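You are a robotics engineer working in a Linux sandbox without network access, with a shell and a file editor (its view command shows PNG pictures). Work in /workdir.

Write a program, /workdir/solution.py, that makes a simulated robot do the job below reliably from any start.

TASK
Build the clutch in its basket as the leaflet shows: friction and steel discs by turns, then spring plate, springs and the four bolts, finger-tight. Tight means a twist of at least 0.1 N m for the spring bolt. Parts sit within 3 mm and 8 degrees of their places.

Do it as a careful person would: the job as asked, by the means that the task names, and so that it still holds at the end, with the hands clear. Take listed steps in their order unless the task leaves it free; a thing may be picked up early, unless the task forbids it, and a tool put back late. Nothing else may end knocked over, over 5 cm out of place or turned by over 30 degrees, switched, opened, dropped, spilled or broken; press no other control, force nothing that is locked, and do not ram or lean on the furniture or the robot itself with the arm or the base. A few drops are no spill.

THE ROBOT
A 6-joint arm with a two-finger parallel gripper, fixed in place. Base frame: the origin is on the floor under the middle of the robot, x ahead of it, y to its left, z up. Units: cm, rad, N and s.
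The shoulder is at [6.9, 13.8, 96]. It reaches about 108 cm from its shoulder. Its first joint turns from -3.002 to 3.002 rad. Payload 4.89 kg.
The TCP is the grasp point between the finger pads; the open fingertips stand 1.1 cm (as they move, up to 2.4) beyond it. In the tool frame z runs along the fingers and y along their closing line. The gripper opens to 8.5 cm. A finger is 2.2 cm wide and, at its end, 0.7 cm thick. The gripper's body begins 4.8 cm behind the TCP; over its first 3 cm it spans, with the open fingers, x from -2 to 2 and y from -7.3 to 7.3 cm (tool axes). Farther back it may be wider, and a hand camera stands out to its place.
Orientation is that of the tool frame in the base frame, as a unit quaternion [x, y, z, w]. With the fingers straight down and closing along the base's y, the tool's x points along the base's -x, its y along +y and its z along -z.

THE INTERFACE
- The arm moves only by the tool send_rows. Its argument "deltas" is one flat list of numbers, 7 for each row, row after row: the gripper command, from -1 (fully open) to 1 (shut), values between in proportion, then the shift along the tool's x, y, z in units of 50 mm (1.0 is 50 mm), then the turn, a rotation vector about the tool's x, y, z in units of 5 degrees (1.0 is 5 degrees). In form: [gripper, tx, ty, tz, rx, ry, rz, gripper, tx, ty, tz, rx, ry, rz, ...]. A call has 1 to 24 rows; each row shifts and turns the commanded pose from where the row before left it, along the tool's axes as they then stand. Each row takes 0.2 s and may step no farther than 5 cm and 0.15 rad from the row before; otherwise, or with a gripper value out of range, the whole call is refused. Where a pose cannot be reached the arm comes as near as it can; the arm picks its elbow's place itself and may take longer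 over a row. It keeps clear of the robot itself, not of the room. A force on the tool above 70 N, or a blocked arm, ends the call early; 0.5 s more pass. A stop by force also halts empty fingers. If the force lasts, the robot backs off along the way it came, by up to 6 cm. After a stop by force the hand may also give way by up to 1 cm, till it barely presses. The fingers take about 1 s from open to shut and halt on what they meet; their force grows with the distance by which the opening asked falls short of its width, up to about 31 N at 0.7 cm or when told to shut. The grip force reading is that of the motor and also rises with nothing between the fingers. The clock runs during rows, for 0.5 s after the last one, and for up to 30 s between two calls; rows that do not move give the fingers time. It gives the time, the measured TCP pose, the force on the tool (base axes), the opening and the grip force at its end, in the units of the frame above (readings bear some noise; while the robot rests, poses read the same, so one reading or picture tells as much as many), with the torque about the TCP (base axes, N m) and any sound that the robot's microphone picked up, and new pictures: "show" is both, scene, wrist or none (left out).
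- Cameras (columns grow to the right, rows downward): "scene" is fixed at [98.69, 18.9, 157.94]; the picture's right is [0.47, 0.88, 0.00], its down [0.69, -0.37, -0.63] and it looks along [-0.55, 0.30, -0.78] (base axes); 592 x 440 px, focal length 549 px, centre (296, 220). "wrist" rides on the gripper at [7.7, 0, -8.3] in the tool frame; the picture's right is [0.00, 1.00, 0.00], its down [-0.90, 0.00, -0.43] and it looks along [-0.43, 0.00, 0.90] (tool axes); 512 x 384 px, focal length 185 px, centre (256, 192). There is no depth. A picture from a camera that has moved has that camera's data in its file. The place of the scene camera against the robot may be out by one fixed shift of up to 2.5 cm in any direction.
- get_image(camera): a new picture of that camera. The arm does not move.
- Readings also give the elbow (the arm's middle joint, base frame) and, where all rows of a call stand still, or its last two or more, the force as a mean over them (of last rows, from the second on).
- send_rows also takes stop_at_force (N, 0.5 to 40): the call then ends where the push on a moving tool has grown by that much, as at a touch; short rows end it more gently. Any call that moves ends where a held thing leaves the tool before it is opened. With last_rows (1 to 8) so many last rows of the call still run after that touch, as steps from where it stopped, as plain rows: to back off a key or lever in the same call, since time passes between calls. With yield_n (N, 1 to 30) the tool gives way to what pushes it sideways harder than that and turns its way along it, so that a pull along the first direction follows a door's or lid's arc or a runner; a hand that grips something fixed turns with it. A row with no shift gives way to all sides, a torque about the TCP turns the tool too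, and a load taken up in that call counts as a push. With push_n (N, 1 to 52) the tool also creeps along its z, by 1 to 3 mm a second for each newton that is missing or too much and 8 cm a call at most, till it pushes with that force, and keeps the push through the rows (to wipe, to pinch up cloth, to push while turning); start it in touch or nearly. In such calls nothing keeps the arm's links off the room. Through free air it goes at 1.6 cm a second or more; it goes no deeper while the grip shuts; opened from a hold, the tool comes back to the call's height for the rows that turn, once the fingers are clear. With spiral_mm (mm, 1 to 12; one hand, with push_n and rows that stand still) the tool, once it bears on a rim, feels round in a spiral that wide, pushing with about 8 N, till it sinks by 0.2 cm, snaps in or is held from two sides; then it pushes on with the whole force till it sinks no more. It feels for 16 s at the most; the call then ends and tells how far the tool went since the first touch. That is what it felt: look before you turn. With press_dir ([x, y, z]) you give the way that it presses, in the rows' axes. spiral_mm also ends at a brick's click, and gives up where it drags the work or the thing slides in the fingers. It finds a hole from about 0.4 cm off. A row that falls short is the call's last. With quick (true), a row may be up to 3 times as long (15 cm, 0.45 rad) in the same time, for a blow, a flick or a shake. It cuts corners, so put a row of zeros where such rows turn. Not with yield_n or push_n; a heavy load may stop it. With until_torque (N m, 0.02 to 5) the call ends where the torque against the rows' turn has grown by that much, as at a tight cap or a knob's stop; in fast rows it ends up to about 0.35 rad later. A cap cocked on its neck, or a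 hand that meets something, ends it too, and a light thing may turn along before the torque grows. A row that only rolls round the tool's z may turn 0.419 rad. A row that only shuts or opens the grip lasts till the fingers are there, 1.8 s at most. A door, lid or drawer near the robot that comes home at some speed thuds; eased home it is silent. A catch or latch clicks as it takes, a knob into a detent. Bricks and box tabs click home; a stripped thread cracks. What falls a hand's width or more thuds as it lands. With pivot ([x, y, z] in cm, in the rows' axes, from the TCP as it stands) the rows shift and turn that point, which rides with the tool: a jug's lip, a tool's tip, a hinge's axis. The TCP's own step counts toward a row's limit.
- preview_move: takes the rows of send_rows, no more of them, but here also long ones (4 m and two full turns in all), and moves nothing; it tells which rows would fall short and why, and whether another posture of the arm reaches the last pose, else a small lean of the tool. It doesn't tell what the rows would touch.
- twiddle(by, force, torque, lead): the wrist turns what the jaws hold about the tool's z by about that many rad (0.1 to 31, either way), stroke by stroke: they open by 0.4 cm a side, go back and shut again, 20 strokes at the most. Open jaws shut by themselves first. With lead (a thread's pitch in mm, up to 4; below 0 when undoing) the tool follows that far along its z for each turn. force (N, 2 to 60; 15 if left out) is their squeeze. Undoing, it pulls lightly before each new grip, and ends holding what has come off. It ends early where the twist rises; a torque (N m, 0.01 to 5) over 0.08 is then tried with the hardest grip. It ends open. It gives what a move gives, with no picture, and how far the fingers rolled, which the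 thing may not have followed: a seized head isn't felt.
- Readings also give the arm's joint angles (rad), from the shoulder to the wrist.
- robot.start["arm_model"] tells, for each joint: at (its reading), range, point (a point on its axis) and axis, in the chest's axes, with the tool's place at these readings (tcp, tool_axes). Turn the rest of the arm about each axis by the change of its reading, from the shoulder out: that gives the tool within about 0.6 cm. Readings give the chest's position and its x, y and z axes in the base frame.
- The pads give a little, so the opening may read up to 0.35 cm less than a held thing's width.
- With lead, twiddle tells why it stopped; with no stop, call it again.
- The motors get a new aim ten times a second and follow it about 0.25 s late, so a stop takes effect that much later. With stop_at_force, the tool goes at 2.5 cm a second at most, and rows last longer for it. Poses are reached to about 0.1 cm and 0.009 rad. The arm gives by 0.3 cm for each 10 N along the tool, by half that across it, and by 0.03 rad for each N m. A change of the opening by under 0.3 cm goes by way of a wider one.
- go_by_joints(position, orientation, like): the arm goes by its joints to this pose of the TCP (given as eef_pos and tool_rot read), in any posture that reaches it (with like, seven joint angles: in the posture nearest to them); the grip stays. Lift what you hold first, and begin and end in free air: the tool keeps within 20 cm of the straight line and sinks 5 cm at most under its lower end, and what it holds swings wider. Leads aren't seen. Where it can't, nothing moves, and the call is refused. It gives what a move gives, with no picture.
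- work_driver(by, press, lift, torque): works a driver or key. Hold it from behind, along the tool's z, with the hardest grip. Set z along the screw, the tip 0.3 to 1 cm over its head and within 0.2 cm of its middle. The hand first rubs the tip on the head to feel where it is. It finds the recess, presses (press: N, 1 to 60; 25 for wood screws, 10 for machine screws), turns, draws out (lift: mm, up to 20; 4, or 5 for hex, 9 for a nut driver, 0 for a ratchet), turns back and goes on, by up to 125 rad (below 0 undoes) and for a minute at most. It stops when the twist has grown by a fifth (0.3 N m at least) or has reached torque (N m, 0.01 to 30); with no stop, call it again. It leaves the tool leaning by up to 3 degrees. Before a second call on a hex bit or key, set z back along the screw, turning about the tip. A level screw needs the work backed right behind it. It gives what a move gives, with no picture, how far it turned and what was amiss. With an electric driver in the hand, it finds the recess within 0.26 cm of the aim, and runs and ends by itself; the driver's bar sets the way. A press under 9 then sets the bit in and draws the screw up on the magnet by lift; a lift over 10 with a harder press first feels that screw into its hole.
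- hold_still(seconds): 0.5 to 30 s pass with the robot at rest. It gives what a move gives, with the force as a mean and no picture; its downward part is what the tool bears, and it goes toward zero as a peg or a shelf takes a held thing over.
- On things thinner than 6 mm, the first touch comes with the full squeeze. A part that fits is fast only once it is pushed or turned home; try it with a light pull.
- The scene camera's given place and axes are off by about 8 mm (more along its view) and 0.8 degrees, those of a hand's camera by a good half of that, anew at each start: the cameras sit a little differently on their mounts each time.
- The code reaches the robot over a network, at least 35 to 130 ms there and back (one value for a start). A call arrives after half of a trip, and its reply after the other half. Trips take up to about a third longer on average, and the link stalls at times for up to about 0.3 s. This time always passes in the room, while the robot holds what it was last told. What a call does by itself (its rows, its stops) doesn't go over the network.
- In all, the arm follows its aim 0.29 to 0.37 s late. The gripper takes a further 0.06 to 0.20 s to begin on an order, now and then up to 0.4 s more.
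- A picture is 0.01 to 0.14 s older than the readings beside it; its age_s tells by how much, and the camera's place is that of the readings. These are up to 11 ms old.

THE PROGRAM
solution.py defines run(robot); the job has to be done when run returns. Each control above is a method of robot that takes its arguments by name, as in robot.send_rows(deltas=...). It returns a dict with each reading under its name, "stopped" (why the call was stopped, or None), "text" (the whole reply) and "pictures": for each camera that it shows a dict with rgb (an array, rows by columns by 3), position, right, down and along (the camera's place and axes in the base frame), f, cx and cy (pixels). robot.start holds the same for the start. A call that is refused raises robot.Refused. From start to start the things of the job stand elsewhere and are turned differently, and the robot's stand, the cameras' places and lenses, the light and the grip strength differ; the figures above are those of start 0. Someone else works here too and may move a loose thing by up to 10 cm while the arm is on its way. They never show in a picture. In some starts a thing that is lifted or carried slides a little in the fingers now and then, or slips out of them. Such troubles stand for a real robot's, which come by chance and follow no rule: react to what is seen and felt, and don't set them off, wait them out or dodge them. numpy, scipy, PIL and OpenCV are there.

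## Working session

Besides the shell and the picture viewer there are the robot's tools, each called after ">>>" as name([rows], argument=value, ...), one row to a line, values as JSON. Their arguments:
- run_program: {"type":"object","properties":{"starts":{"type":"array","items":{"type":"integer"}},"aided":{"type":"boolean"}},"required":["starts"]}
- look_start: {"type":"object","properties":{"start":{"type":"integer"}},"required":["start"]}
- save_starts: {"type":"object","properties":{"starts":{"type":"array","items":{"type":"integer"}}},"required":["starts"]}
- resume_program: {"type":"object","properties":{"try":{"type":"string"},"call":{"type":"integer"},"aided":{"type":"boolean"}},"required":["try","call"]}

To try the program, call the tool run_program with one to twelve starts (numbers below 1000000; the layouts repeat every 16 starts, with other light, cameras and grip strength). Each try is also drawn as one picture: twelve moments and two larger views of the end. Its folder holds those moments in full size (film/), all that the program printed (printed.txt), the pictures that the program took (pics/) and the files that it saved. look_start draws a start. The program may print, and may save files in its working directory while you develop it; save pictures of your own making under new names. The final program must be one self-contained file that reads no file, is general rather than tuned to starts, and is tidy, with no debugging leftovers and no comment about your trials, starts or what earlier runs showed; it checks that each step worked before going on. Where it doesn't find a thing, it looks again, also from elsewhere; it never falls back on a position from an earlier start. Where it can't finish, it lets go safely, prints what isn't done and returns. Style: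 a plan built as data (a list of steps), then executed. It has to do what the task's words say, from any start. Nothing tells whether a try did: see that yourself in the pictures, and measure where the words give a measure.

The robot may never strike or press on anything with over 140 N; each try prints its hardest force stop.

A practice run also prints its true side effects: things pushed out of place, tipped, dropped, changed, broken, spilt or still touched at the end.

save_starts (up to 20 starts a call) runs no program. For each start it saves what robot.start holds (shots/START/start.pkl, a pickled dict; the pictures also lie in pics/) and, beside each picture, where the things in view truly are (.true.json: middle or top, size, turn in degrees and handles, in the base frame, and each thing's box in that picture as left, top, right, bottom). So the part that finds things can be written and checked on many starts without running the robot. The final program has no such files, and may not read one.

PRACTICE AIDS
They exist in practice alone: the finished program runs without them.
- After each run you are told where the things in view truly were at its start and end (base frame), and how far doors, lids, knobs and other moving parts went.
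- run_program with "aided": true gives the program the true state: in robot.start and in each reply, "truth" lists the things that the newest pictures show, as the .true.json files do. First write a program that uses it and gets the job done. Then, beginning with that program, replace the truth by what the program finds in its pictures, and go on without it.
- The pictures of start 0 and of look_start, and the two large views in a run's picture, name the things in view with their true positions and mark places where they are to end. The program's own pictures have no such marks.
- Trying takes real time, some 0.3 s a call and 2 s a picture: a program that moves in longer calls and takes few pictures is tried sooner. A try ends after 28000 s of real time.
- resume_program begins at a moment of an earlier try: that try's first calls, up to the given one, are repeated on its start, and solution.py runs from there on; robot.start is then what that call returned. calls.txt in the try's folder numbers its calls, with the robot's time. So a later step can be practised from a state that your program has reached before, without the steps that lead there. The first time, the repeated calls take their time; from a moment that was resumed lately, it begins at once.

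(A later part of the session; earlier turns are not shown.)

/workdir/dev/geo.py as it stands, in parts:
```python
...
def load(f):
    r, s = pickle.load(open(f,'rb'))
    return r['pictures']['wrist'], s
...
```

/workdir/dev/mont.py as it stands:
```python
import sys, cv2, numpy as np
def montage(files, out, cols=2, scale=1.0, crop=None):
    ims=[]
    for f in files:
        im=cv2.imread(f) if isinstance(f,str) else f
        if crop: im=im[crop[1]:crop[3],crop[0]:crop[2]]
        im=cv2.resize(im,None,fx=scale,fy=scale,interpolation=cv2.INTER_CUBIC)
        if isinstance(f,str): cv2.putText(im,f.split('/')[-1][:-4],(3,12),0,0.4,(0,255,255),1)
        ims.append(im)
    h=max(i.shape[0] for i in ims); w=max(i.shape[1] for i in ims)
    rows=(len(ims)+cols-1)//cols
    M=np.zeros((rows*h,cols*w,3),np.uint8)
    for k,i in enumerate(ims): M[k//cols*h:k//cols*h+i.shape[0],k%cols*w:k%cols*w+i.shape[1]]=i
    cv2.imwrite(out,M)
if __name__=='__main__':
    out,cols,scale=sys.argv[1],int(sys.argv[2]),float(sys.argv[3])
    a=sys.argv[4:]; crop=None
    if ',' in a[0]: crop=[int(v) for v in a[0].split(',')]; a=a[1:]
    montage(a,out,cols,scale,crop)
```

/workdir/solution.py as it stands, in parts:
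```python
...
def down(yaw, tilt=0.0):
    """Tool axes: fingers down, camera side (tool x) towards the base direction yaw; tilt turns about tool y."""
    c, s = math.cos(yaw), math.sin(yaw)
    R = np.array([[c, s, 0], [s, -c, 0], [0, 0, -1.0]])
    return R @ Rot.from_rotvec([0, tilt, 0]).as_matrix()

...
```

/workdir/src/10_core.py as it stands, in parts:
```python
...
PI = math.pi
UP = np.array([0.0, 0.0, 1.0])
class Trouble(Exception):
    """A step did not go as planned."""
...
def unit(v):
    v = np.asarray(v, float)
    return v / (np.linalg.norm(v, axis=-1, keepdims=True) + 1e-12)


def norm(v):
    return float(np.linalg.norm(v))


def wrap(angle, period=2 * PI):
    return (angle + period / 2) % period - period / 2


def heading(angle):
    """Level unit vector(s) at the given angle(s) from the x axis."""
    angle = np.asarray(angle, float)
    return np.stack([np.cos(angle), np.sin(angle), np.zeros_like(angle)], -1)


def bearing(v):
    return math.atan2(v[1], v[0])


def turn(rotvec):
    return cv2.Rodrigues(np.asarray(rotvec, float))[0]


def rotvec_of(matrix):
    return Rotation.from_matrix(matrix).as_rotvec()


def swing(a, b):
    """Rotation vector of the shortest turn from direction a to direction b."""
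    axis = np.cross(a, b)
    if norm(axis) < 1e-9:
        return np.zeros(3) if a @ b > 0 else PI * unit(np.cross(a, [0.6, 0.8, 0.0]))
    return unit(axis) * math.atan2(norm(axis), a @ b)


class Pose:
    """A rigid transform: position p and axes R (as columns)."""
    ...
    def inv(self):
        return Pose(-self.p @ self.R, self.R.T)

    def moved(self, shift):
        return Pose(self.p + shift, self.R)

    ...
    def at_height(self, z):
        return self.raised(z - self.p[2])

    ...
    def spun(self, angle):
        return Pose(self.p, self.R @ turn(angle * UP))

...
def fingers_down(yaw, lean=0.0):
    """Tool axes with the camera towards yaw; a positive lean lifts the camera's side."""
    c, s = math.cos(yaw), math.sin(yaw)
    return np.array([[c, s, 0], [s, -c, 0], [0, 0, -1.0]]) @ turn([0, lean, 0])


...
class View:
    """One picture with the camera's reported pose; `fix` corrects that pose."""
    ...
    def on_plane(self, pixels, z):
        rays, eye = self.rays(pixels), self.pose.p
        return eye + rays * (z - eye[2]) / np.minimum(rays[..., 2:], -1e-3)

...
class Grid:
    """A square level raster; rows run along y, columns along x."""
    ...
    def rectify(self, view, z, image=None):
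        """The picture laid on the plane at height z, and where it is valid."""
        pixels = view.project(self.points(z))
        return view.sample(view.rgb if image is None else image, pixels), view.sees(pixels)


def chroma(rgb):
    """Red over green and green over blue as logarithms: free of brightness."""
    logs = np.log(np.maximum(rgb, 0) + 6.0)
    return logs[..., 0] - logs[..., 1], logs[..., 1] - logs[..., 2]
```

```bash
cd /workdir; cat > src/20_arm.py <<'EOF'


# ---------------------------------------------------------------- the arm

OPEN = 8.5
ROLL_LIMIT = 2.98


class Reach:
    """Closed-form reach and wrist roll of the arm, from the robot's own model."""

    def __init__(self, start):
        model = start["arm_model"]
        point, side = np.array(model["point"], float), np.array(model["axis"][1], float)
        self.shoulder = point[0] + start["chest position"]
        out = np.cross(side, UP)
        flat = (point - point[0]) @ np.array([out, UP]).T
        self.offset = float((point[5] - point[0]) @ side)
        self.span = norm(flat[3] - flat[1]) + norm(flat[4] - flat[3])
        axis5, axis6 = np.array(model["axis"][5], float), np.array(model["axis"][6], float)
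        self.wrist = abs(float((point[6] - point[4]) @ axis5))
        self.hand = float((np.array(model["tcp"]) - point[5]) @ axis6)

    def solve(self, pose):
        """Spare reach in cm, the first joint's angle and the last joint's angle."""
        centre = pose.p - self.hand * pose.axis - self.shoulder
        base = bearing(centre) - math.asin(min(1.0, self.offset / max(norm(centre[:2]), 1e-6)))
        side = heading(base + PI / 2)
        inward = unit(np.cross(side, pose.axis))
        spare = self.span - norm(centre - self.offset * side + self.wrist * inward)
        x = pose.R[:, 0]
        return spare, base, math.atan2(np.cross(inward, x) @ pose.axis, inward @ x)

    def allows(self, pose, spare=0.5):
        left, _, roll = self.solve(pose)
        return left >= spare and abs(roll) <= ROLL_LIMIT


class Arm:
    """Motion, grip and pictures on top of the robot's controls."""

    def __init__(self, robot):
        self.robot = robot
        self.reading = robot.start
        self.reach = Reach(robot.start)
        self.aim = self.pose
        self.opening = OPEN
        self.mount = self.pose.inv() @ View(robot.start["pictures"]["wrist"]).given
        self.fix = Pose()

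    @property
    def pose(self):
        return Pose(self.reading["eef_pos"], Rotation.from_quat(self.reading["tool_rot"]).as_matrix())

    @property
    def width(self):
        return float(self.reading["gripper_width"])

    @property
    def force(self):
        return np.array(self.reading["force"], float)

    @property
    def eye(self):
        """The hand camera in the tool frame."""
        return self.mount @ self.fix

    def line(self, start, goal, step):
        """Poses along a straight line; the wrist rolls the way round that its joint allows."""
        parts = []
        for pose in (start, goal):
            lean = swing(-UP, pose.axis)
            _, base, roll = self.reach.solve(pose)
            yaw = bearing((turn(-lean) @ pose.R)[:, 0])
            near = PI + base - roll
            parts.append((lean, near + wrap(yaw - near)))
        (lean0, yaw0), (lean1, yaw1) = parts
        angle = norm(lean1 - lean0) + abs(yaw1 - yaw0)
        count = max(1, math.ceil(norm(goal.p - start.p) / step), math.ceil(angle / 0.14))
        return [Pose(start.p + t * (goal.p - start.p),
                     turn(lean0 + t * (lean1 - lean0)) @ fingers_down(yaw0 + t * (yaw1 - yaw0)))
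                for t in np.arange(1, count + 1) / count]

    def send(self, poses, show=None, **options):
        """Runs through the poses; tells why the robot stopped early, if it did."""
        for first in range(0, len(poses), 24):
            deltas, last = [], self.aim
            for pose in poses[first:first + 24]:
                step = last.inv() @ pose
                deltas += [1 - 2 * self.opening / OPEN, *(step.p / 5), *(rotvec_of(step.R) / math.radians(5))]
                last = pose
            if show and first + 24 >= len(poses):
                options["show"] = show
            self.reading = self.robot.send_rows(deltas=[float(v) for v in deltas], **options)
            self.aim = last
            TRACE('send', self.reading['time'], self.aim.p.round(2), self.reading['eef_pos'], self.reading['force'], self.opening, self.width, self.reading['stopped'] or '', self.reading.get('sound', ''))  # DEV
            if self.reading["stopped"] or norm(self.pose.p - last.p) > 1.2:
                self.aim = self.pose
                return self.reading["stopped"] or "fell short"
        return None

    def move(self, *goals, step=4.5, rest=0, **options):
        """Straight lines through the goals; `rest` still rows let the arm come to a halt."""
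        poses, last = [], self.aim
        for goal in goals:
            if poses:
                poses.append(last)
            poses += self.line(last, goal, step)
            last = goal
        return self.send(poses + [last] * rest, **options)

    def go(self, *goals, **options):
        """A move through free air, which has to arrive."""
        stopped = self.move(*goals, **options)
        if stopped:
            raise Trouble("the arm was stopped: " + stopped)

    def route(self, goal, height):
        """Corners of a way to the goal: up to the height, across and down."""
        start = self.aim
        if norm(goal.p[:2] - start.p[:2]) < 0.5 and norm(rotvec_of(start.R.T @ goal.R)) < 0.1:
            return [goal]
        corners = [self.within_reach(start.at_height(height))] if start.p[2] < height - 0.5 else []
        if goal.p[2] < height - 0.5:
            corners.append(self.within_reach(goal.at_height(height)))
        return corners + [goal]

    def within_reach(self, pose):
        """The pose, drawn towards the shoulder as far as the arm needs."""
        inward = -heading(bearing(pose.p - self.reach.shoulder))
        return pose.moved(inward * max(0.0, 0.4 - self.reach.solve(pose)[0]) * 1.1)

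    def settle(self, goal, point=(0, 0, 0), across=0.06, upward=0.12, tries=7):
        """Corrects until a point that rides with the tool is where the goal pose puts it."""
        for count in range(tries + 1):
            error = goal(point) - self.pose(point)
            slack = 1 + 0.1 * count
            if count == tries or (norm(error[:2]) < across * slack and abs(error[2]) < upward * slack):
                break
            drift = goal(point) - self.aim(point)
            self.send([self.aim.moved(0.7 * error + 0.3 * drift)] * 2)
        TRACE('settled', count, error.round(3))  # DEV
        return error

    def set_grip(self, opening, **options):
        self.opening = float(np.clip(opening, 0.0, OPEN))
        self.send([self.aim], **options)

    def hold(self, seconds=0.5):
        """Rests and gives the mean force."""
        self.reading = self.robot.hold_still(seconds=seconds)
        return self.force

    def picture(self, camera="wrist"):
        pictures = self.reading.get("pictures") or {}
        if camera not in pictures:
            pictures = self.robot.get_image(camera=camera)["pictures"]
        if camera != "wrist":
            return View(pictures[camera])
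        view = View(pictures[camera], self.fix, self.width)
        view.tool = self.pose
        KEEP(pictures[camera], self)  # DEV
        self.reading = dict(self.reading, pictures={})
        return view

    def viewpoint(self, target, height, yaw, lean=0.0):
        """A tool pose at this height with the target in the clear part of the hand camera's picture."""
        for share in np.arange(0, 0.8, 0.1):
            outward = heading(bearing(target - self.reach.shoulder))
            R = turn(share * np.cross(-UP, outward)) @ fingers_down(yaw, lean)
            eye, sight = R @ self.eye.p, R @ unit([-0.12, 0, 1])
            pose = Pose(target - sight * (target[2] - height - eye[2]) / sight[2] - eye, R)
            if self.reach.solve(pose)[0] > 1.0:
                break
        roll = self.reach.solve(pose)[2]
        return self.within_reach(pose.spun(np.clip(roll, -2.8, 2.8) - roll))
EOF
cat > src/05_dev.py <<'EOF'
import pickle, time as _time  # DEV
_KEPT = []  # DEV
_TR = []  # DEV
def TRACE(*a):  # DEV
    with open('trace.txt', 'a') as f: print(*a, file=f)  # DEV
def LOG(*a):  # DEV
    print(*a); TRACE('##', *a)  # DEV
def KEEP(picture, arm):  # DEV
    _KEPT.append(1)  # DEV
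    TRACE('picture', len(_KEPT) - 1)  # DEV
    pickle.dump(dict(picture=picture, tool=(arm.pose.p, arm.pose.R), width=arm.width, fix=(arm.fix.p, arm.fix.R), truth=arm.reading.get('truth'), time=arm.reading['time']), open('v%03d.pkl' % (len(_KEPT) - 1), 'wb'))  # DEV
EOF
cat > src/30_rings.py <<'EOF'


def ring_scores(view, grid, z):
    """How well a friction disc and a steel disc fit at each cell of the grid, from 0 to 1."""
    rgb, seen = grid.rectify(view, z)
    red, yellow = chroma(cv2.GaussianBlur(rgb, (0, 0), 0.2 / grid.step))
    pad = int(7 / grid.step) + 1
    scores = {}
    for kind, feature in (("friction", red), ("steel", -np.hypot(red, yellow))):
        image = np.pad(np.where(seen, feature, np.nan), pad, constant_values=np.nan)
        total = 0.0
        for direction in heading(np.arange(24) * PI / 12):
            inside, band, outside = (image[y:y + grid.n, x:x + grid.n] for x, y in
                                     np.rint(np.outer([3.3, 4.62, 6.0], direction[:2]) / grid.step).astype(int) + pad)
            total = total + np.clip(np.nan_to_num(band - np.maximum(inside, outside)), -0.1, 0.2)
        scores[kind] = total / (24 * 0.2)
    return scores


def peaks(score, grid, z, least, apart, most):
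    """The best cells of a score as points, best first."""
    score, found = np.array(score, np.float32), []
    while len(found) < most and score.max() >= least:
        row, column = np.unravel_index(score.argmax(), score.shape)
        found.append(grid.point(column, row, z))
        cv2.circle(score, (int(column), int(row)), int(apart / grid.step), -1e9, -1)
    return found
EOF
cat > dev/main_survey.py <<'EOF'

def run(robot):
    arm = Arm(robot)
    v = View(robot.start['pictures']['scene'])
    g = Grid(v.on_plane(v.centre, 75.5), 70, 0.3)
    sc = ring_scores(v, g, 75.6)
    F = np.mean(peaks(sc['friction'], g, 75.6, 0.45, 5, 4), 0); S = np.mean(peaks(sc['steel'], g, 75.6, 0.45, 5, 3), 0)
    C = (F + S) / 2; u = unit(S - F); n = np.cross(UP, u)
    if n @ (C - arm.reach.shoulder) < 0: n = -n
    front = bearing(-n)
    back = arm.aim.moved(-heading(bearing(arm.aim.p)) * 0)
    for t, h, yaw, lean in [(C, 101, front, 0.1), (C - 12 * u, 89, front - 1.3, 0.5), (C + 7 * n, 88, front - 1.5, 0), (C - 8 * n, 88, front, 0), (C + 7 * n, 88, front + 1.4, 0), (C + 14 * u, 88, front + 0.7, -0.3), (C + 27 * u + 6 * n, 90, front, 0)]:
        goal = arm.viewpoint(t, h, yaw, lean)
        arm.go(*arm.route(goal, 88), rest=2, show='wrist')
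        arm.picture()
        print(np.round(arm.reach.solve(arm.pose), 3), arm.reading['joint angles'], end=' | ')
EOF
cat src/05_dev.py src/10_core.py src/20_arm.py src/30_rings.py dev/main_survey.py > solution.py
```

```text
(no output)
```

>>> run_program(starts=[5,12,14], aided=true)

```text
start 5: the program ran to its end; ended at 21 s after 7 calls; force stops 0; side effects: none; picture: runs/007_start5/film.png
truly, at the start (base frame, cm): friction disc middle [23.8, 58.9, 75.5], turned -1.0 degrees; toothed steel disc middle [62.6, 58.2, 75.5], turned 7.0 degrees; friction disc middle [9.4, 59.1, 75.5], turned 21.0 degrees; toothed steel disc middle [76.9, 57.9, 75.5], turned 20.0 degrees; friction disc middle [24.0, 73.3, 75.5], turned 43.0 degrees; toothed steel disc middle [62.8, 72.7, 75.5], turned 29.0 degrees; friction disc middle [9.6, 73.5, 75.5], turned 65.0 degrees; spring plate middle [64.3, 63.1, 76.6], turned 17.0 degrees; clutch spring middle [26.9, 58.5, 76.6], turned -130.0 degrees; clutch spring middle [40.5, 60.4, 77.1], turned 7.0 degrees; clutch spring middle [47.4, 63.8, 77.1], turned -38.0 degrees; clutch spring middle [51.5, 60.6, 77.1], turned -39.0 degrees; spring bolt middle [37.3, 48.6, 75.1], turned -146.0 degrees; spring bolt middle [41.5, 52.7, 75.8], turned -44.0 degrees; spring bolt middle [43.6, 47.4, 75.1], turned -23.0 degrees; spring bolt middle [51.7, 49.3, 75.0], turned 140.0 degrees
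truly, at the end (base frame, cm): friction disc middle [23.8, 58.9, 75.5], turned -1.0 degrees; toothed steel disc middle [62.6, 58.2, 75.5], turned 7.0 degrees; friction disc middle [9.4, 59.1, 75.5], turned 21.0 degrees; toothed steel disc middle [76.9, 57.9, 75.5], turned 20.0 degrees; friction disc middle [24.0, 73.3, 75.5], turned 43.0 degrees; toothed steel disc middle [62.8, 72.7, 75.5], turned 29.0 degrees; friction disc middle [9.6, 73.5, 75.5], turned 65.0 degrees; spring plate middle [64.3, 63.1, 76.6], turned 17.0 degrees; clutch spring middle [26.9, 58.5, 76.6], turned -130.0 degrees; clutch spring middle [40.5, 60.4, 77.1], turned 7.0 degrees; clutch spring middle [47.4, 63.8, 77.1], turned -38.0 degrees; clutch spring middle [51.5, 60.6, 77.1], turned -39.0 degrees; spring bolt middle [37.3, 48.6, 75.1], turned -146.0 degrees; spring bolt middle [41.5, 52.7, 75.8], turned -44.0 degrees; spring bolt middle [43.6, 47.4, 75.1], turned -23.0 degrees; spring bolt middle [51.7, 49.3, 75.0], turned 140.0 degrees
[ 4.476  0.928 -0.576] [0.927, 0.853, 0.0, 0.668, 1.438, 1.623, -0.576] | [3.768 0.807 0.543] [0.808, 1.04, 0.0, 0.609, 1.223, 1.295, 0.543] | [7.257 0.868 0.864] [0.869, 0.942, 0.0, 0.852, 1.791, 1.567, 0.864] | [18.572  0.845 -0.658] [0.845, 0.654, 0.0, 1.377, 2.032, 1.571, -0.658] | [11.042  0.983 -1.924] [0.983, 0.836, 0.0, 1.056, 1.887, 1.574, -1.925] | [10.729  0.661 -1.546] [0.661, 0.86, 0.0, 1.038, 1.906, 1.271, -1.546] | [ 3.972  0.7   -0.804] [0.7, 1.087, 0.0, 0.625, 2.011, 1.536, -0.805] |

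start 12: the program ran to its end; ended at 22 s after 7 calls; force stops 0; side effects: none; picture: runs/007_start12/film.png
truly, at the start (base frame, cm): friction disc middle [23.8, 56.0, 75.5], turned 4.0 degrees; toothed steel disc middle [61.3, 57.8, 75.5], turned 7.0 degrees; friction disc middle [9.4, 55.0, 75.5], turned 26.0 degrees; toothed steel disc middle [75.7, 57.8, 75.5], turned 21.0 degrees; friction disc middle [22.9, 70.3, 75.5], turned 48.0 degrees; toothed steel disc middle [61.3, 72.2, 75.5], turned 35.0 degrees; friction disc middle [8.5, 69.4, 75.5], turned 70.0 degrees; spring plate middle [65.2, 75.8, 76.6], turned 62.0 degrees; clutch spring middle [29.6, 53.2, 75.8], turned -48.0 degrees; clutch spring middle [40.9, 62.9, 75.2], turned 85.0 degrees; clutch spring middle [45.3, 57.9, 77.1], turned 0.0 degrees; clutch spring middle [55.7, 54.8, 75.8], turned -156.0 degrees; spring bolt middle [43.8, 46.7, 75.1], turned 0.0 degrees; spring bolt middle [38.6, 48.5, 75.1], turned -83.0 degrees; spring bolt middle [49.3, 46.9, 75.1], turned -152.0 degrees; spring bolt middle [58.8, 47.6, 75.1], turned -87.0 degrees
truly, at the end (base frame, cm): friction disc middle [23.8, 56.0, 75.5], turned 4.0 degrees; toothed steel disc middle [61.3, 57.8, 75.5], turned 7.0 degrees; friction disc middle [9.4, 55.0, 75.5], turned 26.0 degrees; toothed steel disc middle [75.7, 57.8, 75.5], turned 21.0 degrees; friction disc middle [22.9, 70.3, 75.5], turned 48.0 degrees; toothed steel disc middle [61.3, 72.2, 75.5], turned 35.0 degrees; friction disc middle [8.5, 69.4, 75.5], turned 70.0 degrees; spring plate middle [65.2, 75.8, 76.6], turned 62.0 degrees; clutch spring middle [29.6, 53.2, 75.8], turned -48.0 degrees; clutch spring middle [40.9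, 62.9, 75.2], turned 85.0 degrees; clutch spring middle [45.3, 57.9, 77.1], turned 0.0 degrees; clutch spring middle [55.7, 54.8, 75.8], turned -156.0 degrees; spring bolt middle [43.8, 46.7, 75.1], turned 0.0 degrees; spring bolt middle [38.6, 48.5, 75.1], turned -83.0 degrees; spring bolt middle [49.3, 46.9, 75.1], turned -152.0 degrees; spring bolt middle [58.8, 47.6, 75.1], turned -87.0 degrees
[ 4.513  0.953 -0.623] [0.953, 0.853, 0.0, 0.668, 1.443, 1.628, -0.623] | [3.48  0.827 0.489] [0.827, 1.052, 0.0, 0.585, 1.203, 1.316, 0.489] | [7.347 0.889 0.815] [0.888, 0.944, 0.0, 0.852, 1.798, 1.569, 0.813] | [18.63   0.859 -0.718] [0.859, 0.653, 0.0, 1.381, 2.037, 1.571, -0.719] | [11.615  0.999 -1.978] [1.0, 0.82, 0.0, 1.08, 1.899, 1.573, -1.979] | [ 9.645  0.682 -1.597] [0.682, 0.888, 0.0, 0.981, 1.857, 1.274, -1.597] | [ 3.278  0.73  -0.842] [0.73, 1.117, 0.0, 0.565, 1.981, 1.538, -0.841] |

start 14: the program ran to its end; ended at 22 s after 7 calls; force stops 0; side effects: none; picture: runs/007_start14/film.png
truly, at the start (base frame, cm): friction disc middle [12.7, 52.8, 75.5], turned -3.0 degrees; toothed steel disc middle [52.4, 55.6, 75.5], turned 7.0 degrees; friction disc middle [-1.7, 53.4, 75.5], turned 19.0 degrees; toothed steel disc middle [66.8, 55.6, 75.5], turned 21.0 degrees; friction disc middle [13.3, 67.1, 75.5], turned 41.0 degrees; toothed steel disc middle [52.3, 70.0, 75.5], turned 35.0 degrees; friction disc middle [-1.0, 67.8, 75.5], turned 63.0 degrees; spring plate middle [60.0, 67.8, 76.6], turned -26.0 degrees; clutch spring middle [23.4, 58.0, 74.8], turned -107.0 degrees; clutch spring middle [29.7, 55.1, 77.1], turned 6.0 degrees; clutch spring middle [37.6, 57.0, 75.2], turned 2.0 degrees; clutch spring middle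 [43.6, 51.6, 74.8], turned 91.0 degrees; spring bolt middle [26.1, 47.9, 75.8], turned 0.0 degrees; spring bolt middle [24.6, 41.4, 75.1], turned 140.0 degrees; spring bolt middle [32.4, 42.8, 75.1], turned 90.0 degrees; spring bolt middle [46.9, 44.2, 75.1], turned -37.0 degrees
truly, at the end (base frame, cm): friction disc middle [12.7, 52.8, 75.5], turned -3.0 degrees; toothed steel disc middle [52.4, 55.6, 75.5], turned 7.0 degrees; toothed steel disc middle [66.8, 55.6, 75.5], turned 21.0 degrees; toothed steel disc middle [52.3, 70.0, 75.5], turned 35.0 degrees; spring plate middle [60.0, 67.8, 76.6], turned -26.0 degrees; clutch spring middle [23.4, 58.0, 74.8], turned -107.0 degrees; clutch spring middle [29.7, 55.1, 77.1], turned 6.0 degrees; clutch spring middle [37.6, 57.0, 75.2], turned 2.0 degrees; clutch spring middle [43.6, 51.6, 74.8], turned 91.0 degrees; spring bolt middle [26.1, 47.9, 75.8], turned 0.0 degrees; spring bolt middle [24.6, 41.4, 75.1], turned 140.0 degrees; spring bolt middle [32.4, 42.8, 75.1], turned 90.0 degrees; spring bolt middle [46.9, 44.2, 75.1], turned -37.0 degrees; disc board middle [59.6, 62.8, 74.7], turned 0.0 degrees; clutch leaflet middle [37.5, 91.8, 87.3], turned 5.0 degrees; bolt holder middle [33.0, 50.5, 75.4], turned 0.0 degrees
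[14.21   1.012 -0.549] [1.012, 0.543, 0.0, 1.196, 1.653, 1.623, -0.548] | [14.774  0.868  0.544] [0.867, 0.712, 0.0, 1.222, 1.506, 1.29, 0.543] | [18.002  0.944  0.88 ] [0.944, 0.668, 0.0, 1.354, 2.021, 1.571, 0.878] | [29.225  0.914 -0.646] [0.915, 0.431, 0.0, 1.749, 2.182, 1.573, -0.646] | [20.977  1.072 -1.887] [1.072, 0.604, 0.0, 1.466, 2.065, 1.574, -1.888] | [21.598  0.7   -1.562] [0.7, 0.609, 0.0, 1.491, 2.1, 1.274, -1.564] | [ 3.439  0.762 -0.801] [0.763, 1.059, 0.0, 0.579, 1.635, 1.571, -0.801] |
```

```bash
cd /workdir; ls runs
```

```text
002_start5
003_start0
004_start0
005_start0
006_start0
007_start12
007_start14
007_start5
```

```bash
cd /workdir; sed -i '/print(np.round(arm.reach/d' dev/main_survey.py; cat src/05_dev.py src/10_core.py src/20_arm.py src/30_rings.py dev/main_survey.py > solution.py
```

```text
(no output)
```

>>> run_program(starts=[17,18,19,20,23,24,26,27,31])

```text
start 17: the program ran to its end; ended at 21 s after 7 calls; force stops 0; side effects: none; picture: runs/008_start17/film.png
truly, at the start (base frame, cm): friction disc middle [44.8, 33.9, 75.5], turned -45.0 degrees; toothed steel disc middle [71.9, 4.9, 75.5], turned -36.0 degrees; friction disc middle [34.6, 44.1, 75.5], turned -23.0 degrees; toothed steel disc middle [82.5, -4.9, 75.5], turned -22.0 degrees; friction disc middle [55.0, 44.0, 75.5], turned -1.0 degrees; toothed steel disc middle [81.6, 15.5, 75.5], turned -8.0 degrees; friction disc middle [44.9, 54.2, 75.5], turned 21.0 degrees; spring plate middle [83.8, 6.6, 76.6], turned 97.0 degrees; clutch spring middle [58.3, 32.2, 75.2], turned -13.0 degrees; clutch spring middle [63.1, 25.1, 75.2], turned -11.0 degrees; clutch spring middle [65.8, 22.9, 75.2], turned 50.0 degrees; clutch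 spring middle [70.9, 23.4, 77.2], turned -115.0 degrees; spring bolt middle [47.5, 18.8, 75.1], turned 122.0 degrees; spring bolt middle [55.6, 19.2, 75.8], turned -45.0 degrees; spring bolt middle [54.3, 12.2, 75.1], turned 4.0 degrees; spring bolt middle [58.5, 10.0, 75.1], turned 175.0 degrees
truly, at the end (base frame, cm): friction disc middle [44.8, 33.9, 75.5], turned -45.0 degrees; toothed steel disc middle [71.9, 4.9, 75.5], turned -36.0 degrees; friction disc middle [34.6, 44.1, 75.5], turned -23.0 degrees; toothed steel disc middle [82.5, -4.9, 75.5], turned -22.0 degrees; friction disc middle [55.0, 44.0, 75.5], turned -1.0 degrees; toothed steel disc middle [81.6, 15.5, 75.5], turned -8.0 degrees; friction disc middle [44.9, 54.2, 75.5], turned 21.0 degrees; spring plate middle [83.8, 6.6, 76.6], turned 97.0 degrees; clutch spring middle [58.3, 32.2, 75.2], turned -13.0 degrees; clutch spring middle [63.1, 25.1, 75.2], turned -11.0 degrees; clutch spring middle [65.8, 22.9, 75.2], turned 50.0 degrees; clutch spring middle [70.9, 23.4, 77.2], turned -115.0 degrees; spring bolt middle [47.5, 18.8, 75.1], turned 122.0 degrees; spring bolt middle [55.6, 19.2, 75.8], turned -45.0 degrees; spring bolt middle [54.3, 12.2, 75.1], turned 4.0 degrees; spring bolt middle [58.5, 10.0, 75.1], turned 175.0 degrees

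start 18: the program ran to its end; ended at 20 s after 7 calls; force stops 0; side effects: none; picture: runs/008_start18/film.png
truly, at the start (base frame, cm): friction disc middle [56.1, 35.6, 75.5], turned -45.0 degrees; toothed steel disc middle [81.6, 8.7, 75.5], turned -37.0 degrees; friction disc middle [45.9, 45.7, 75.5], turned -23.0 degrees; toothed steel disc middle [91.9, -1.4, 75.5], turned -23.0 degrees; friction disc middle [66.2, 45.8, 75.5], turned -1.0 degrees; toothed steel disc middle [91.7, 19.0, 75.5], turned -10.0 degrees; friction disc middle [56.0, 55.9, 75.5], turned 21.0 degrees; spring plate middle [97.5, 17.5, 76.5], turned -44.0 degrees; clutch spring middle [66.6, 31.5, 75.2], turned 122.0 degrees; clutch spring middle [72.8, 27.2, 77.2], turned 87.0 degrees; clutch spring middle [71.4, 22.8, 75.2], turned -119.0 degrees; clutch spring middle [76.4, 15.2, 75.2], turned 138.0 degrees; spring bolt middle [59.4, 22.5, 75.8], turned -45.0 degrees; spring bolt middle [57.3, 15.3, 75.1], turned -90.0 degrees; spring bolt middle [63.6, 11.4, 75.1], turned 67.0 degrees; spring bolt middle [67.5, 7.3, 75.1], turned -37.0 degrees
truly, at the end (base frame, cm): friction disc middle [56.1, 35.6, 75.5], turned -45.0 degrees; toothed steel disc middle [81.6, 8.7, 75.5], turned -37.0 degrees; friction disc middle [45.9, 45.7, 75.5], turned -23.0 degrees; toothed steel disc middle [91.9, -1.4, 75.5], turned -23.0 degrees; friction disc middle [66.2, 45.8, 75.5], turned -1.0 degrees; toothed steel disc middle [91.7, 19.0, 75.5], turned -10.0 degrees; friction disc middle [56.0, 55.9, 75.5], turned 21.0 degrees; spring plate middle [97.5, 17.5, 76.5], turned -44.0 degrees; clutch spring middle [72.8, 27.2, 77.2], turned 87.0 degrees; clutch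 spring middle [71.4, 22.8, 75.2], turned -119.0 degrees; clutch spring middle [76.4, 15.2, 75.2], turned 138.0 degrees; spring bolt middle [57.3, 15.3, 75.1], turned -90.0 degrees; spring bolt middle [63.6, 11.4, 75.1], turned 67.0 degrees; spring bolt middle [67.5, 7.3, 75.1], turned -37.0 degrees; disc board middle [91.8, 8.8, 74.7], turned -44.0 degrees; clutch leaflet middle [96.9, 44.8, 87.3], turned -42.0 degrees

start 19: the program ran to its end; ended at 22 s after 7 calls; force stops 0; side effects: none; picture: runs/008_start19/film.png
truly, at the start (base frame, cm): friction disc middle [49.0, 36.5, 75.5], turned -48.0 degrees; toothed steel disc middle [77.0, 11.4, 75.5], turned -37.0 degrees; friction disc middle [39.2, 47.2, 75.5], turned -26.0 degrees; toothed steel disc middle [87.1, 1.6, 75.5], turned -31.0 degrees; friction disc middle [59.6, 46.2, 75.5], turned -4.0 degrees; toothed steel disc middle [86.9, 21.8, 75.5], turned -9.0 degrees; friction disc middle [49.9, 56.9, 75.5], turned 18.0 degrees; spring plate middle [96.1, 3.4, 76.3], turned 170.0 degrees; clutch spring middle [59.4, 29.6, 77.1], turned -45.0 degrees; clutch spring middle [63.9, 31.6, 75.2], turned 167.0 degrees; clutch spring middle [67.1, 21.3, 77.1], turned 47.0 degrees; clutch spring middle [75.7, 14.5, 76.8], turned 37.0 degrees; spring bolt middle [55.9, 26.0, 75.8], turned -45.0 degrees; spring bolt middle [59.1, 22.8, 75.8], turned -45.0 degrees; spring bolt middle [62.4, 19.5, 75.8], turned -45.0 degrees; spring bolt middle [70.5, 3.2, 75.1], turned -64.0 degrees
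truly, at the end (base frame, cm): friction disc middle [49.0, 36.5, 75.5], turned -48.0 degrees; toothed steel disc middle [77.0, 11.4, 75.5], turned -37.0 degrees; friction disc middle [39.2, 47.2, 75.5], turned -26.0 degrees; toothed steel disc middle [87.1, 1.6, 75.5], turned -31.0 degrees; friction disc middle [59.6, 46.2, 75.5], turned -4.0 degrees; toothed steel disc middle [86.9, 21.8, 75.5], turned -9.0 degrees; friction disc middle [49.9, 56.9, 75.5], turned 18.0 degrees; spring plate middle [96.1, 3.4, 76.3], turned 170.0 degrees; clutch spring middle [59.4, 29.6, 77.1], turned -45.0 degrees; clutch spring middle [63.9, 31.6, 75.2], turned 167.0 degrees; clutch spring middle [67.1, 21.3, 77.1], turned 47.0 degrees; clutch spring middle [75.7, 14.5, 76.8], turned 37.0 degrees; spring bolt middle [55.9, 26.0, 75.8], turned -45.0 degrees; spring bolt middle [59.1, 22.8, 75.8], turned -45.0 degrees; spring bolt middle [62.4, 19.5, 75.8], turned -45.0 degrees; spring bolt middle [70.5, 3.2, 75.1], turned -64.0 degrees

start 20: the program ran to its end; ended at 22 s after 7 calls; force stops 0; side effects: none; picture: runs/008_start20/film.png
truly, at the start (base frame, cm): friction disc middle [23.7, 56.0, 75.5], turned 3.0 degrees; toothed steel disc middle [61.4, 56.7, 75.5], turned 6.0 degrees; friction disc middle [9.4, 55.2, 75.5], turned 25.0 degrees; toothed steel disc middle [75.8, 56.5, 75.5], turned 20.0 degrees; friction disc middle [22.9, 70.4, 75.5], turned 47.0 degrees; toothed steel disc middle [61.6, 71.1, 75.5], turned 34.0 degrees; friction disc middle [8.5, 69.6, 75.5], turned 69.0 degrees; spring plate middle [76.2, 78.2, 76.4], turned -156.0 degrees; clutch spring middle [35.5, 63.4, 74.8], turned 1.0 degrees; clutch spring middle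 [38.1, 64.2, 74.8], turned -180.0 degrees; clutch spring middle [48.7, 66.3, 77.2], turned -87.0 degrees; clutch spring middle [54.3, 65.4, 75.8], turned -49.0 degrees; spring bolt middle [35.9, 48.2, 75.1], turned -142.0 degrees; spring bolt middle [40.7, 54.1, 75.8], turned 1.0 degrees; spring bolt middle [45.3, 54.2, 75.8], turned 1.0 degrees; spring bolt middle [49.9, 54.3, 75.8], turned 1.0 degrees
truly, at the end (base frame, cm): friction disc middle [23.7, 56.0, 75.5], turned 3.0 degrees; toothed steel disc middle [61.4, 56.7, 75.5], turned 6.0 degrees; toothed steel disc middle [75.8, 56.5, 75.5], turned 20.0 degrees; friction disc middle [22.9, 70.4, 75.5], turned 47.0 degrees; toothed steel disc middle [61.6, 71.1, 75.5], turned 34.0 degrees; friction disc middle [8.5, 69.6, 75.5], turned 69.0 degrees; spring plate middle [76.2, 78.2, 76.4], turned -156.0 degrees; clutch spring middle [48.7, 66.3, 77.2], turned -87.0 degrees; clutch spring middle [54.3, 65.4, 75.8], turned -49.0 degrees; spring bolt middle [35.9, 48.2, 75.1], turned -142.0 degrees; spring bolt middle [40.7, 54.1, 75.8], turned 1.0 degrees; spring bolt middle [45.3, 54.2, 75.8], turned 1.0 degrees; spring bolt middle [49.9, 54.3, 75.8], turned 1.0 degrees; disc board middle [68.7, 63.8, 74.7], turned -1.0 degrees; bolt holder middle [43.0, 56.8, 75.4], turned 1.0 degrees; clutch leaflet middle [34.6, 97.2, 87.3], turned -1.0 degrees

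start 23: the program ran to its end; ended at 22 s after 7 calls; force stops 0; side effects: none; picture: runs/008_start23/film.png
truly, at the start (base frame, cm): friction disc middle [18.1, 61.1, 75.5], turned 1.0 degrees; toothed steel disc middle [57.7, 61.1, 75.5], turned 10.0 degrees; friction disc middle [3.7, 60.8, 75.5], turned 23.0 degrees; toothed steel disc middle [72.1, 61.9, 75.5], turned 24.0 degrees; friction disc middle [17.8, 75.5, 75.5], turned 45.0 degrees; toothed steel disc middle [56.9, 75.5, 75.5], turned 38.0 degrees; friction disc middle [3.4, 75.2, 75.5], turned 67.0 degrees; spring plate middle [65.3, 73.6, 76.6], turned -14.0 degrees; clutch spring middle [22.0, 59.4, 76.9], turned 6.0 degrees; clutch spring middle [38.3, 68.0, 75.2], turned -94.0 degrees; clutch spring middle [41.9, 69.0, 74.8], turned 178.0 degrees; clutch spring middle [48.1, 71.4, 74.8], turned -93.0 degrees; spring bolt middle [31.1, 52.3, 75.1], turned 126.0 degrees; spring bolt middle [35.7, 57.9, 75.8], turned 0.0 degrees; spring bolt middle [35.5, 53.6, 75.1], turned -46.0 degrees; spring bolt middle [44.9, 57.9, 75.8], turned 0.0 degrees
truly, at the end (base frame, cm): friction disc middle [18.1, 61.1, 75.5], turned 1.0 degrees; toothed steel disc middle [57.7, 61.1, 75.5], turned 10.0 degrees; friction disc middle [3.7, 60.8, 75.5], turned 23.0 degrees; toothed steel disc middle [72.1, 61.9, 75.5], turned 24.0 degrees; friction disc middle [17.8, 75.5, 75.5], turned 45.0 degrees; toothed steel disc middle [56.9, 75.5, 75.5], turned 38.0 degrees; friction disc middle [3.4, 75.2, 75.5], turned 67.0 degrees; spring plate middle [65.3, 73.6, 76.6], turned -14.0 degrees; clutch spring middle [38.3, 68.0, 75.2], turned -94.0 degrees; clutch spring middle [41.9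, 69.0, 74.8], turned 178.0 degrees; clutch spring middle [48.1, 71.4, 74.8], turned -93.0 degrees; spring bolt middle [35.5, 53.6, 75.1], turned -46.0 degrees; spring bolt middle [44.9, 57.9, 75.8], turned 0.0 degrees; disc board middle [64.5, 68.7, 74.7], turned 3.0 degrees; clutch leaflet middle [45.5, 99.1, 87.3], turned 5.0 degrees; bolt holder middle [38.0, 60.5, 75.4], turned 0.0 degrees

start 24: the program ran to its end; ended at 21 s after 7 calls; force stops 0; side effects: none; picture: runs/008_start24/film.png
truly, at the start (base frame, cm): friction disc middle [19.5, 48.3, 75.5], turned -2.0 degrees; toothed steel disc middle [58.1, 48.6, 75.5], turned 8.0 degrees; friction disc middle [5.1, 48.7, 75.5], turned 20.0 degrees; toothed steel disc middle [72.5, 48.8, 75.5], turned 22.0 degrees; friction disc middle [19.9, 62.7, 75.5], turned 42.0 degrees; toothed steel disc middle [57.9, 63.0, 75.5], turned 36.0 degrees; friction disc middle [5.5, 63.1, 75.5], turned 64.0 degrees; spring plate middle [75.0, 65.3, 76.4], turned -91.0 degrees; clutch spring middle [24.6, 53.3, 75.8], turned 24.0 degrees; clutch spring middle [33.3, 56.8, 77.2], turned -145.0 degrees; clutch spring middle [40.3, 53.9, 74.8], turned 179.0 degrees; clutch spring middle [51.6, 56.2, 75.8], turned -96.0 degrees; spring bolt middle [32.7, 41.8, 75.8], turned -1.0 degrees; spring bolt middle [37.3, 41.7, 75.8], turned -1.0 degrees; spring bolt middle [41.9, 41.6, 75.8], turned -1.0 degrees; spring bolt middle [46.5, 41.5, 75.8], turned -1.0 degrees
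truly, at the end (base frame, cm): friction disc middle [19.5, 48.3, 75.5], turned -2.0 degrees; toothed steel disc middle [58.1, 48.6, 75.5], turned 8.0 degrees; toothed steel disc middle [72.5, 48.8, 75.5], turned 22.0 degrees; toothed steel disc middle [57.9, 63.0, 75.5], turned 36.0 degrees; friction disc middle [5.5, 63.1, 75.5], turned 64.0 degrees; spring plate middle [75.0, 65.3, 76.4], turned -91.0 degrees; clutch spring middle [24.6, 53.3, 75.8], turned 24.0 degrees; clutch spring middle [33.3, 56.8, 77.2], turned -145.0 degrees; clutch spring middle [40.3, 53.9, 74.8], turned 179.0 degrees; clutch spring middle [51.6, 56.2, 75.8], turned -96.0 degrees; spring bolt middle [32.7, 41.8, 75.8], turned -1.0 degrees; spring bolt middle [37.3, 41.7, 75.8], turned -1.0 degrees; spring bolt middle [41.9, 41.6, 75.8], turned -1.0 degrees; spring bolt middle [46.5, 41.5, 75.8], turned -1.0 degrees; disc board middle [65.2, 55.9, 74.7], turned 1.0 degrees; bolt holder middle [39.6, 44.3, 75.4], turned -1.0 degrees

start 26: the program ran to its end; ended at 22 s after 7 calls; force stops 0; side effects: none; picture: runs/008_start26/film.png
truly, at the start (base frame, cm): friction disc middle [24.1, 54.2, 75.5], turned 0.0 degrees; toothed steel disc middle [62.6, 60.7, 75.5], turned 6.0 degrees; friction disc middle [9.7, 54.2, 75.5], turned 22.0 degrees; toothed steel disc middle [77.0, 60.3, 75.5], turned 20.0 degrees; friction disc middle [24.1, 68.6, 75.5], turned 44.0 degrees; toothed steel disc middle [63.0, 75.1, 75.5], turned 34.0 degrees; friction disc middle [9.7, 68.6, 75.5], turned 66.0 degrees; spring plate middle [71.1, 75.7, 76.6], turned 78.0 degrees; clutch spring middle [27.4, 54.1, 76.8], turned 21.0 degrees; clutch spring middle [39.4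, 63.2, 75.2], turned -151.0 degrees; clutch spring middle [48.0, 64.3, 75.2], turned 87.0 degrees; clutch spring middle [53.9, 60.3, 74.8], turned 87.0 degrees; spring bolt middle [36.6, 46.6, 75.1], turned -14.0 degrees; spring bolt middle [40.7, 52.9, 75.8], turned 0.0 degrees; spring bolt middle [44.7, 48.0, 75.1], turned 164.0 degrees; spring bolt middle [56.3, 50.1, 75.1], turned -76.0 degrees
truly, at the end (base frame, cm): toothed steel disc middle [62.6, 60.7, 75.5], turned 6.0 degrees; friction disc middle [9.7, 54.2, 75.5], turned 22.0 degrees; toothed steel disc middle [77.0, 60.3, 75.5], turned 20.0 degrees; friction disc middle [24.1, 68.6, 75.5], turned 44.0 degrees; toothed steel disc middle [63.0, 75.1, 75.5], turned 34.0 degrees; friction disc middle [9.7, 68.6, 75.5], turned 66.0 degrees; spring plate middle [71.1, 75.7, 76.6], turned 78.0 degrees; clutch spring middle [48.0, 64.3, 75.2], turned 87.0 degrees; clutch spring middle [53.9, 60.3, 74.8], turned 87.0 degrees; spring bolt middle [36.6, 46.6, 75.1], turned -14.0 degrees; spring bolt middle [40.7, 52.9, 75.8], turned 0.0 degrees; spring bolt middle [44.7, 48.0, 75.1], turned 164.0 degrees; spring bolt middle [56.3, 50.1, 75.1], turned -76.0 degrees; disc board middle [70.0, 67.7, 74.7], turned -1.0 degrees; bolt holder middle [43.0, 55.5, 75.4], turned 0.0 degrees; clutch leaflet middle [32.2, 93.5, 87.3], turned 3.0 degrees

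start 27: the program ran to its end; ended at 22 s after 7 calls; force stops 0; side effects: none; picture: runs/008_start27/film.png
truly, at the start (base frame, cm): friction disc middle [14.7, 56.5, 75.5], turned 3.0 degrees; toothed steel disc middle [51.8, 56.3, 75.5], turned 5.0 degrees; friction disc middle [0.4, 55.7, 75.5], turned 25.0 degrees; toothed steel disc middle [66.2, 55.7, 75.5], turned 18.0 degrees; friction disc middle [14.0, 70.8, 75.5], turned 47.0 degrees; toothed steel disc middle [52.4, 70.6, 75.5], turned 33.0 degrees; friction disc middle [-0.4, 70.1, 75.5], turned 69.0 degrees; spring plate middle [66.5, 64.9, 76.6], turned -137.0 degrees; clutch spring middle [27.0, 63.5, 75.2], turned -21.0 degrees; clutch spring middle [30.7, 57.9, 77.1], turned 0.0 degrees; clutch spring middle [33.6, 62.7, 75.2], turned -16.0 degrees; clutch spring middle [49.3, 57.0, 76.6], turned 29.0 degrees; spring bolt middle [26.1, 52.9, 75.8], turned 0.0 degrees; spring bolt middle [30.7, 52.9, 75.8], turned 0.0 degrees; spring bolt middle [35.3, 52.9, 75.8], turned 0.0 degrees; spring bolt middle [41.4, 46.7, 75.1], turned 139.0 degrees
truly, at the end (base frame, cm): friction disc middle [14.7, 56.5, 75.5], turned 3.0 degrees; toothed steel disc middle [51.8, 56.3, 75.5], turned 5.0 degrees; friction disc middle [0.4, 55.7, 75.5], turned 25.0 degrees; toothed steel disc middle [66.2, 55.7, 75.5], turned 18.0 degrees; friction disc middle [14.0, 70.8, 75.5], turned 47.0 degrees; toothed steel disc middle [52.4, 70.6, 75.5], turned 33.0 degrees; friction disc middle [-0.4, 70.1, 75.5], turned 69.0 degrees; spring plate middle [66.5, 64.9, 76.6], turned -137.0 degrees; clutch spring middle [33.6, 62.7, 75.2], turned -16.0 degrees; clutch spring middle [49.3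, 57.0, 76.6], turned 29.0 degrees; spring bolt middle [35.3, 52.9, 75.8], turned 0.0 degrees; spring bolt middle [41.4, 46.7, 75.1], turned 139.0 degrees; disc board middle [59.3, 63.2, 74.7], turned -2.0 degrees; clutch leaflet middle [42.6, 96.2, 87.3], turned -9.0 degrees; bolt holder middle [33.0, 55.5, 75.4], turned 0.0 degrees

start 31: the program ran to its end; ended at 21 s after 7 calls; force stops 0; side effects: none; picture: runs/008_start31/film.png
truly, at the start (base frame, cm): friction disc middle [22.7, 49.1, 75.5], turned 1.0 degrees; toothed steel disc middle [62.6, 47.2, 75.5], turned 8.0 degrees; friction disc middle [8.3, 48.8, 75.5], turned 23.0 degrees; toothed steel disc middle [77.0, 47.5, 75.5], turned 22.0 degrees; friction disc middle [22.4, 63.5, 75.5], turned 45.0 degrees; toothed steel disc middle [62.3, 61.6, 75.5], turned 36.0 degrees; friction disc middle [8.0, 63.2, 75.5], turned 67.0 degrees; spring plate middle [79.6, 58.6, 76.4], turned 148.0 degrees; clutch spring middle [38.6, 52.5, 74.8], turned 1.0 degrees; clutch spring middle [40.7, 47.9, 77.1], turned 0.0 degrees; clutch spring middle [47.5, 52.6, 75.2], turned -150.0 degrees; clutch spring middle [52.9, 53.2, 75.2], turned -153.0 degrees; spring bolt middle [36.1, 42.9, 75.8], turned 0.0 degrees; spring bolt middle [40.7, 42.9, 75.8], turned 0.0 degrees; spring bolt middle [34.9, 37.9, 75.1], turned -111.0 degrees; spring bolt middle [49.9, 42.9, 75.8], turned 0.0 degrees
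truly, at the end (base frame, cm): friction disc middle [22.7, 49.1, 75.5], turned 1.0 degrees; toothed steel disc middle [62.6, 47.2, 75.5], turned 8.0 degrees; toothed steel disc middle [77.0, 47.5, 75.5], turned 22.0 degrees; toothed steel disc middle [62.3, 61.6, 75.5], turned 36.0 degrees; friction disc middle [8.0, 63.2, 75.5], turned 67.0 degrees; spring plate middle [79.6, 58.6, 76.4], turned 148.0 degrees; clutch spring middle [38.6, 52.5, 74.8], turned 1.0 degrees; clutch spring middle [40.7, 47.9, 77.1], turned 0.0 degrees; clutch spring middle [47.5, 52.6, 75.2], turned -150.0 degrees; clutch spring middle [52.9, 53.2, 75.2], turned -153.0 degrees; spring bolt middle [36.1, 42.9, 75.8], turned 0.0 degrees; spring bolt middle [40.7, 42.9, 75.8], turned 0.0 degrees; spring bolt middle [34.9, 37.9, 75.1], turned -111.0 degrees; spring bolt middle [49.9, 42.9, 75.8], turned 0.0 degrees; disc board middle [69.7, 54.5, 74.7], turned 1.0 degrees; clutch leaflet middle [53.1, 85.8, 87.3], turned 3.0 degrees
```

```bash
cd /workdir; cat > dev/lib.py <<'EOF'
import sys, glob, pickle, json, time, os
sys.path.insert(0, 'dev')
from mont import montage
def TRACE(*a): pass
def LOG(*a): print(*a)
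def KEEP(*a): pass
for _f in sorted(glob.glob('src/[1-8]*.py')): exec(compile(open(_f).read(), _f, 'exec'))
def loadv(f):
    d = pickle.load(open(f, 'rb'))
    v = View(d['picture'], Pose(*d['fix']), d['width']); v.tool = Pose(*d['tool']); v.truth = d['truth']; v.name = f
    if 'hand_mask' in globals(): v.free = hand_mask(v)
    return v
def loadrun(r): return [loadv(f) for f in sorted(glob.glob(r + '/v*.pkl'))]
def bgr(im): return np.ascontiguousarray(np.clip(im, 0, 255).astype(np.uint8)[:, :, ::-1])
def truth(s): return json.load(open(f'shots/{s % 16}/pics/000_scene.true.json'))['things']
RUNS = {int(r.split('start')[1]): r for r in glob.glob('runs/00[78]_*')}
EOF
python3 -c "
exec(open('dev/lib.py').read())
montage([bgr(loadrun(RUNS[s])[3].rgb[:240]) for s in sorted(RUNS)],'m0.png',3,1.1)
"
```

```text
(no output)
```

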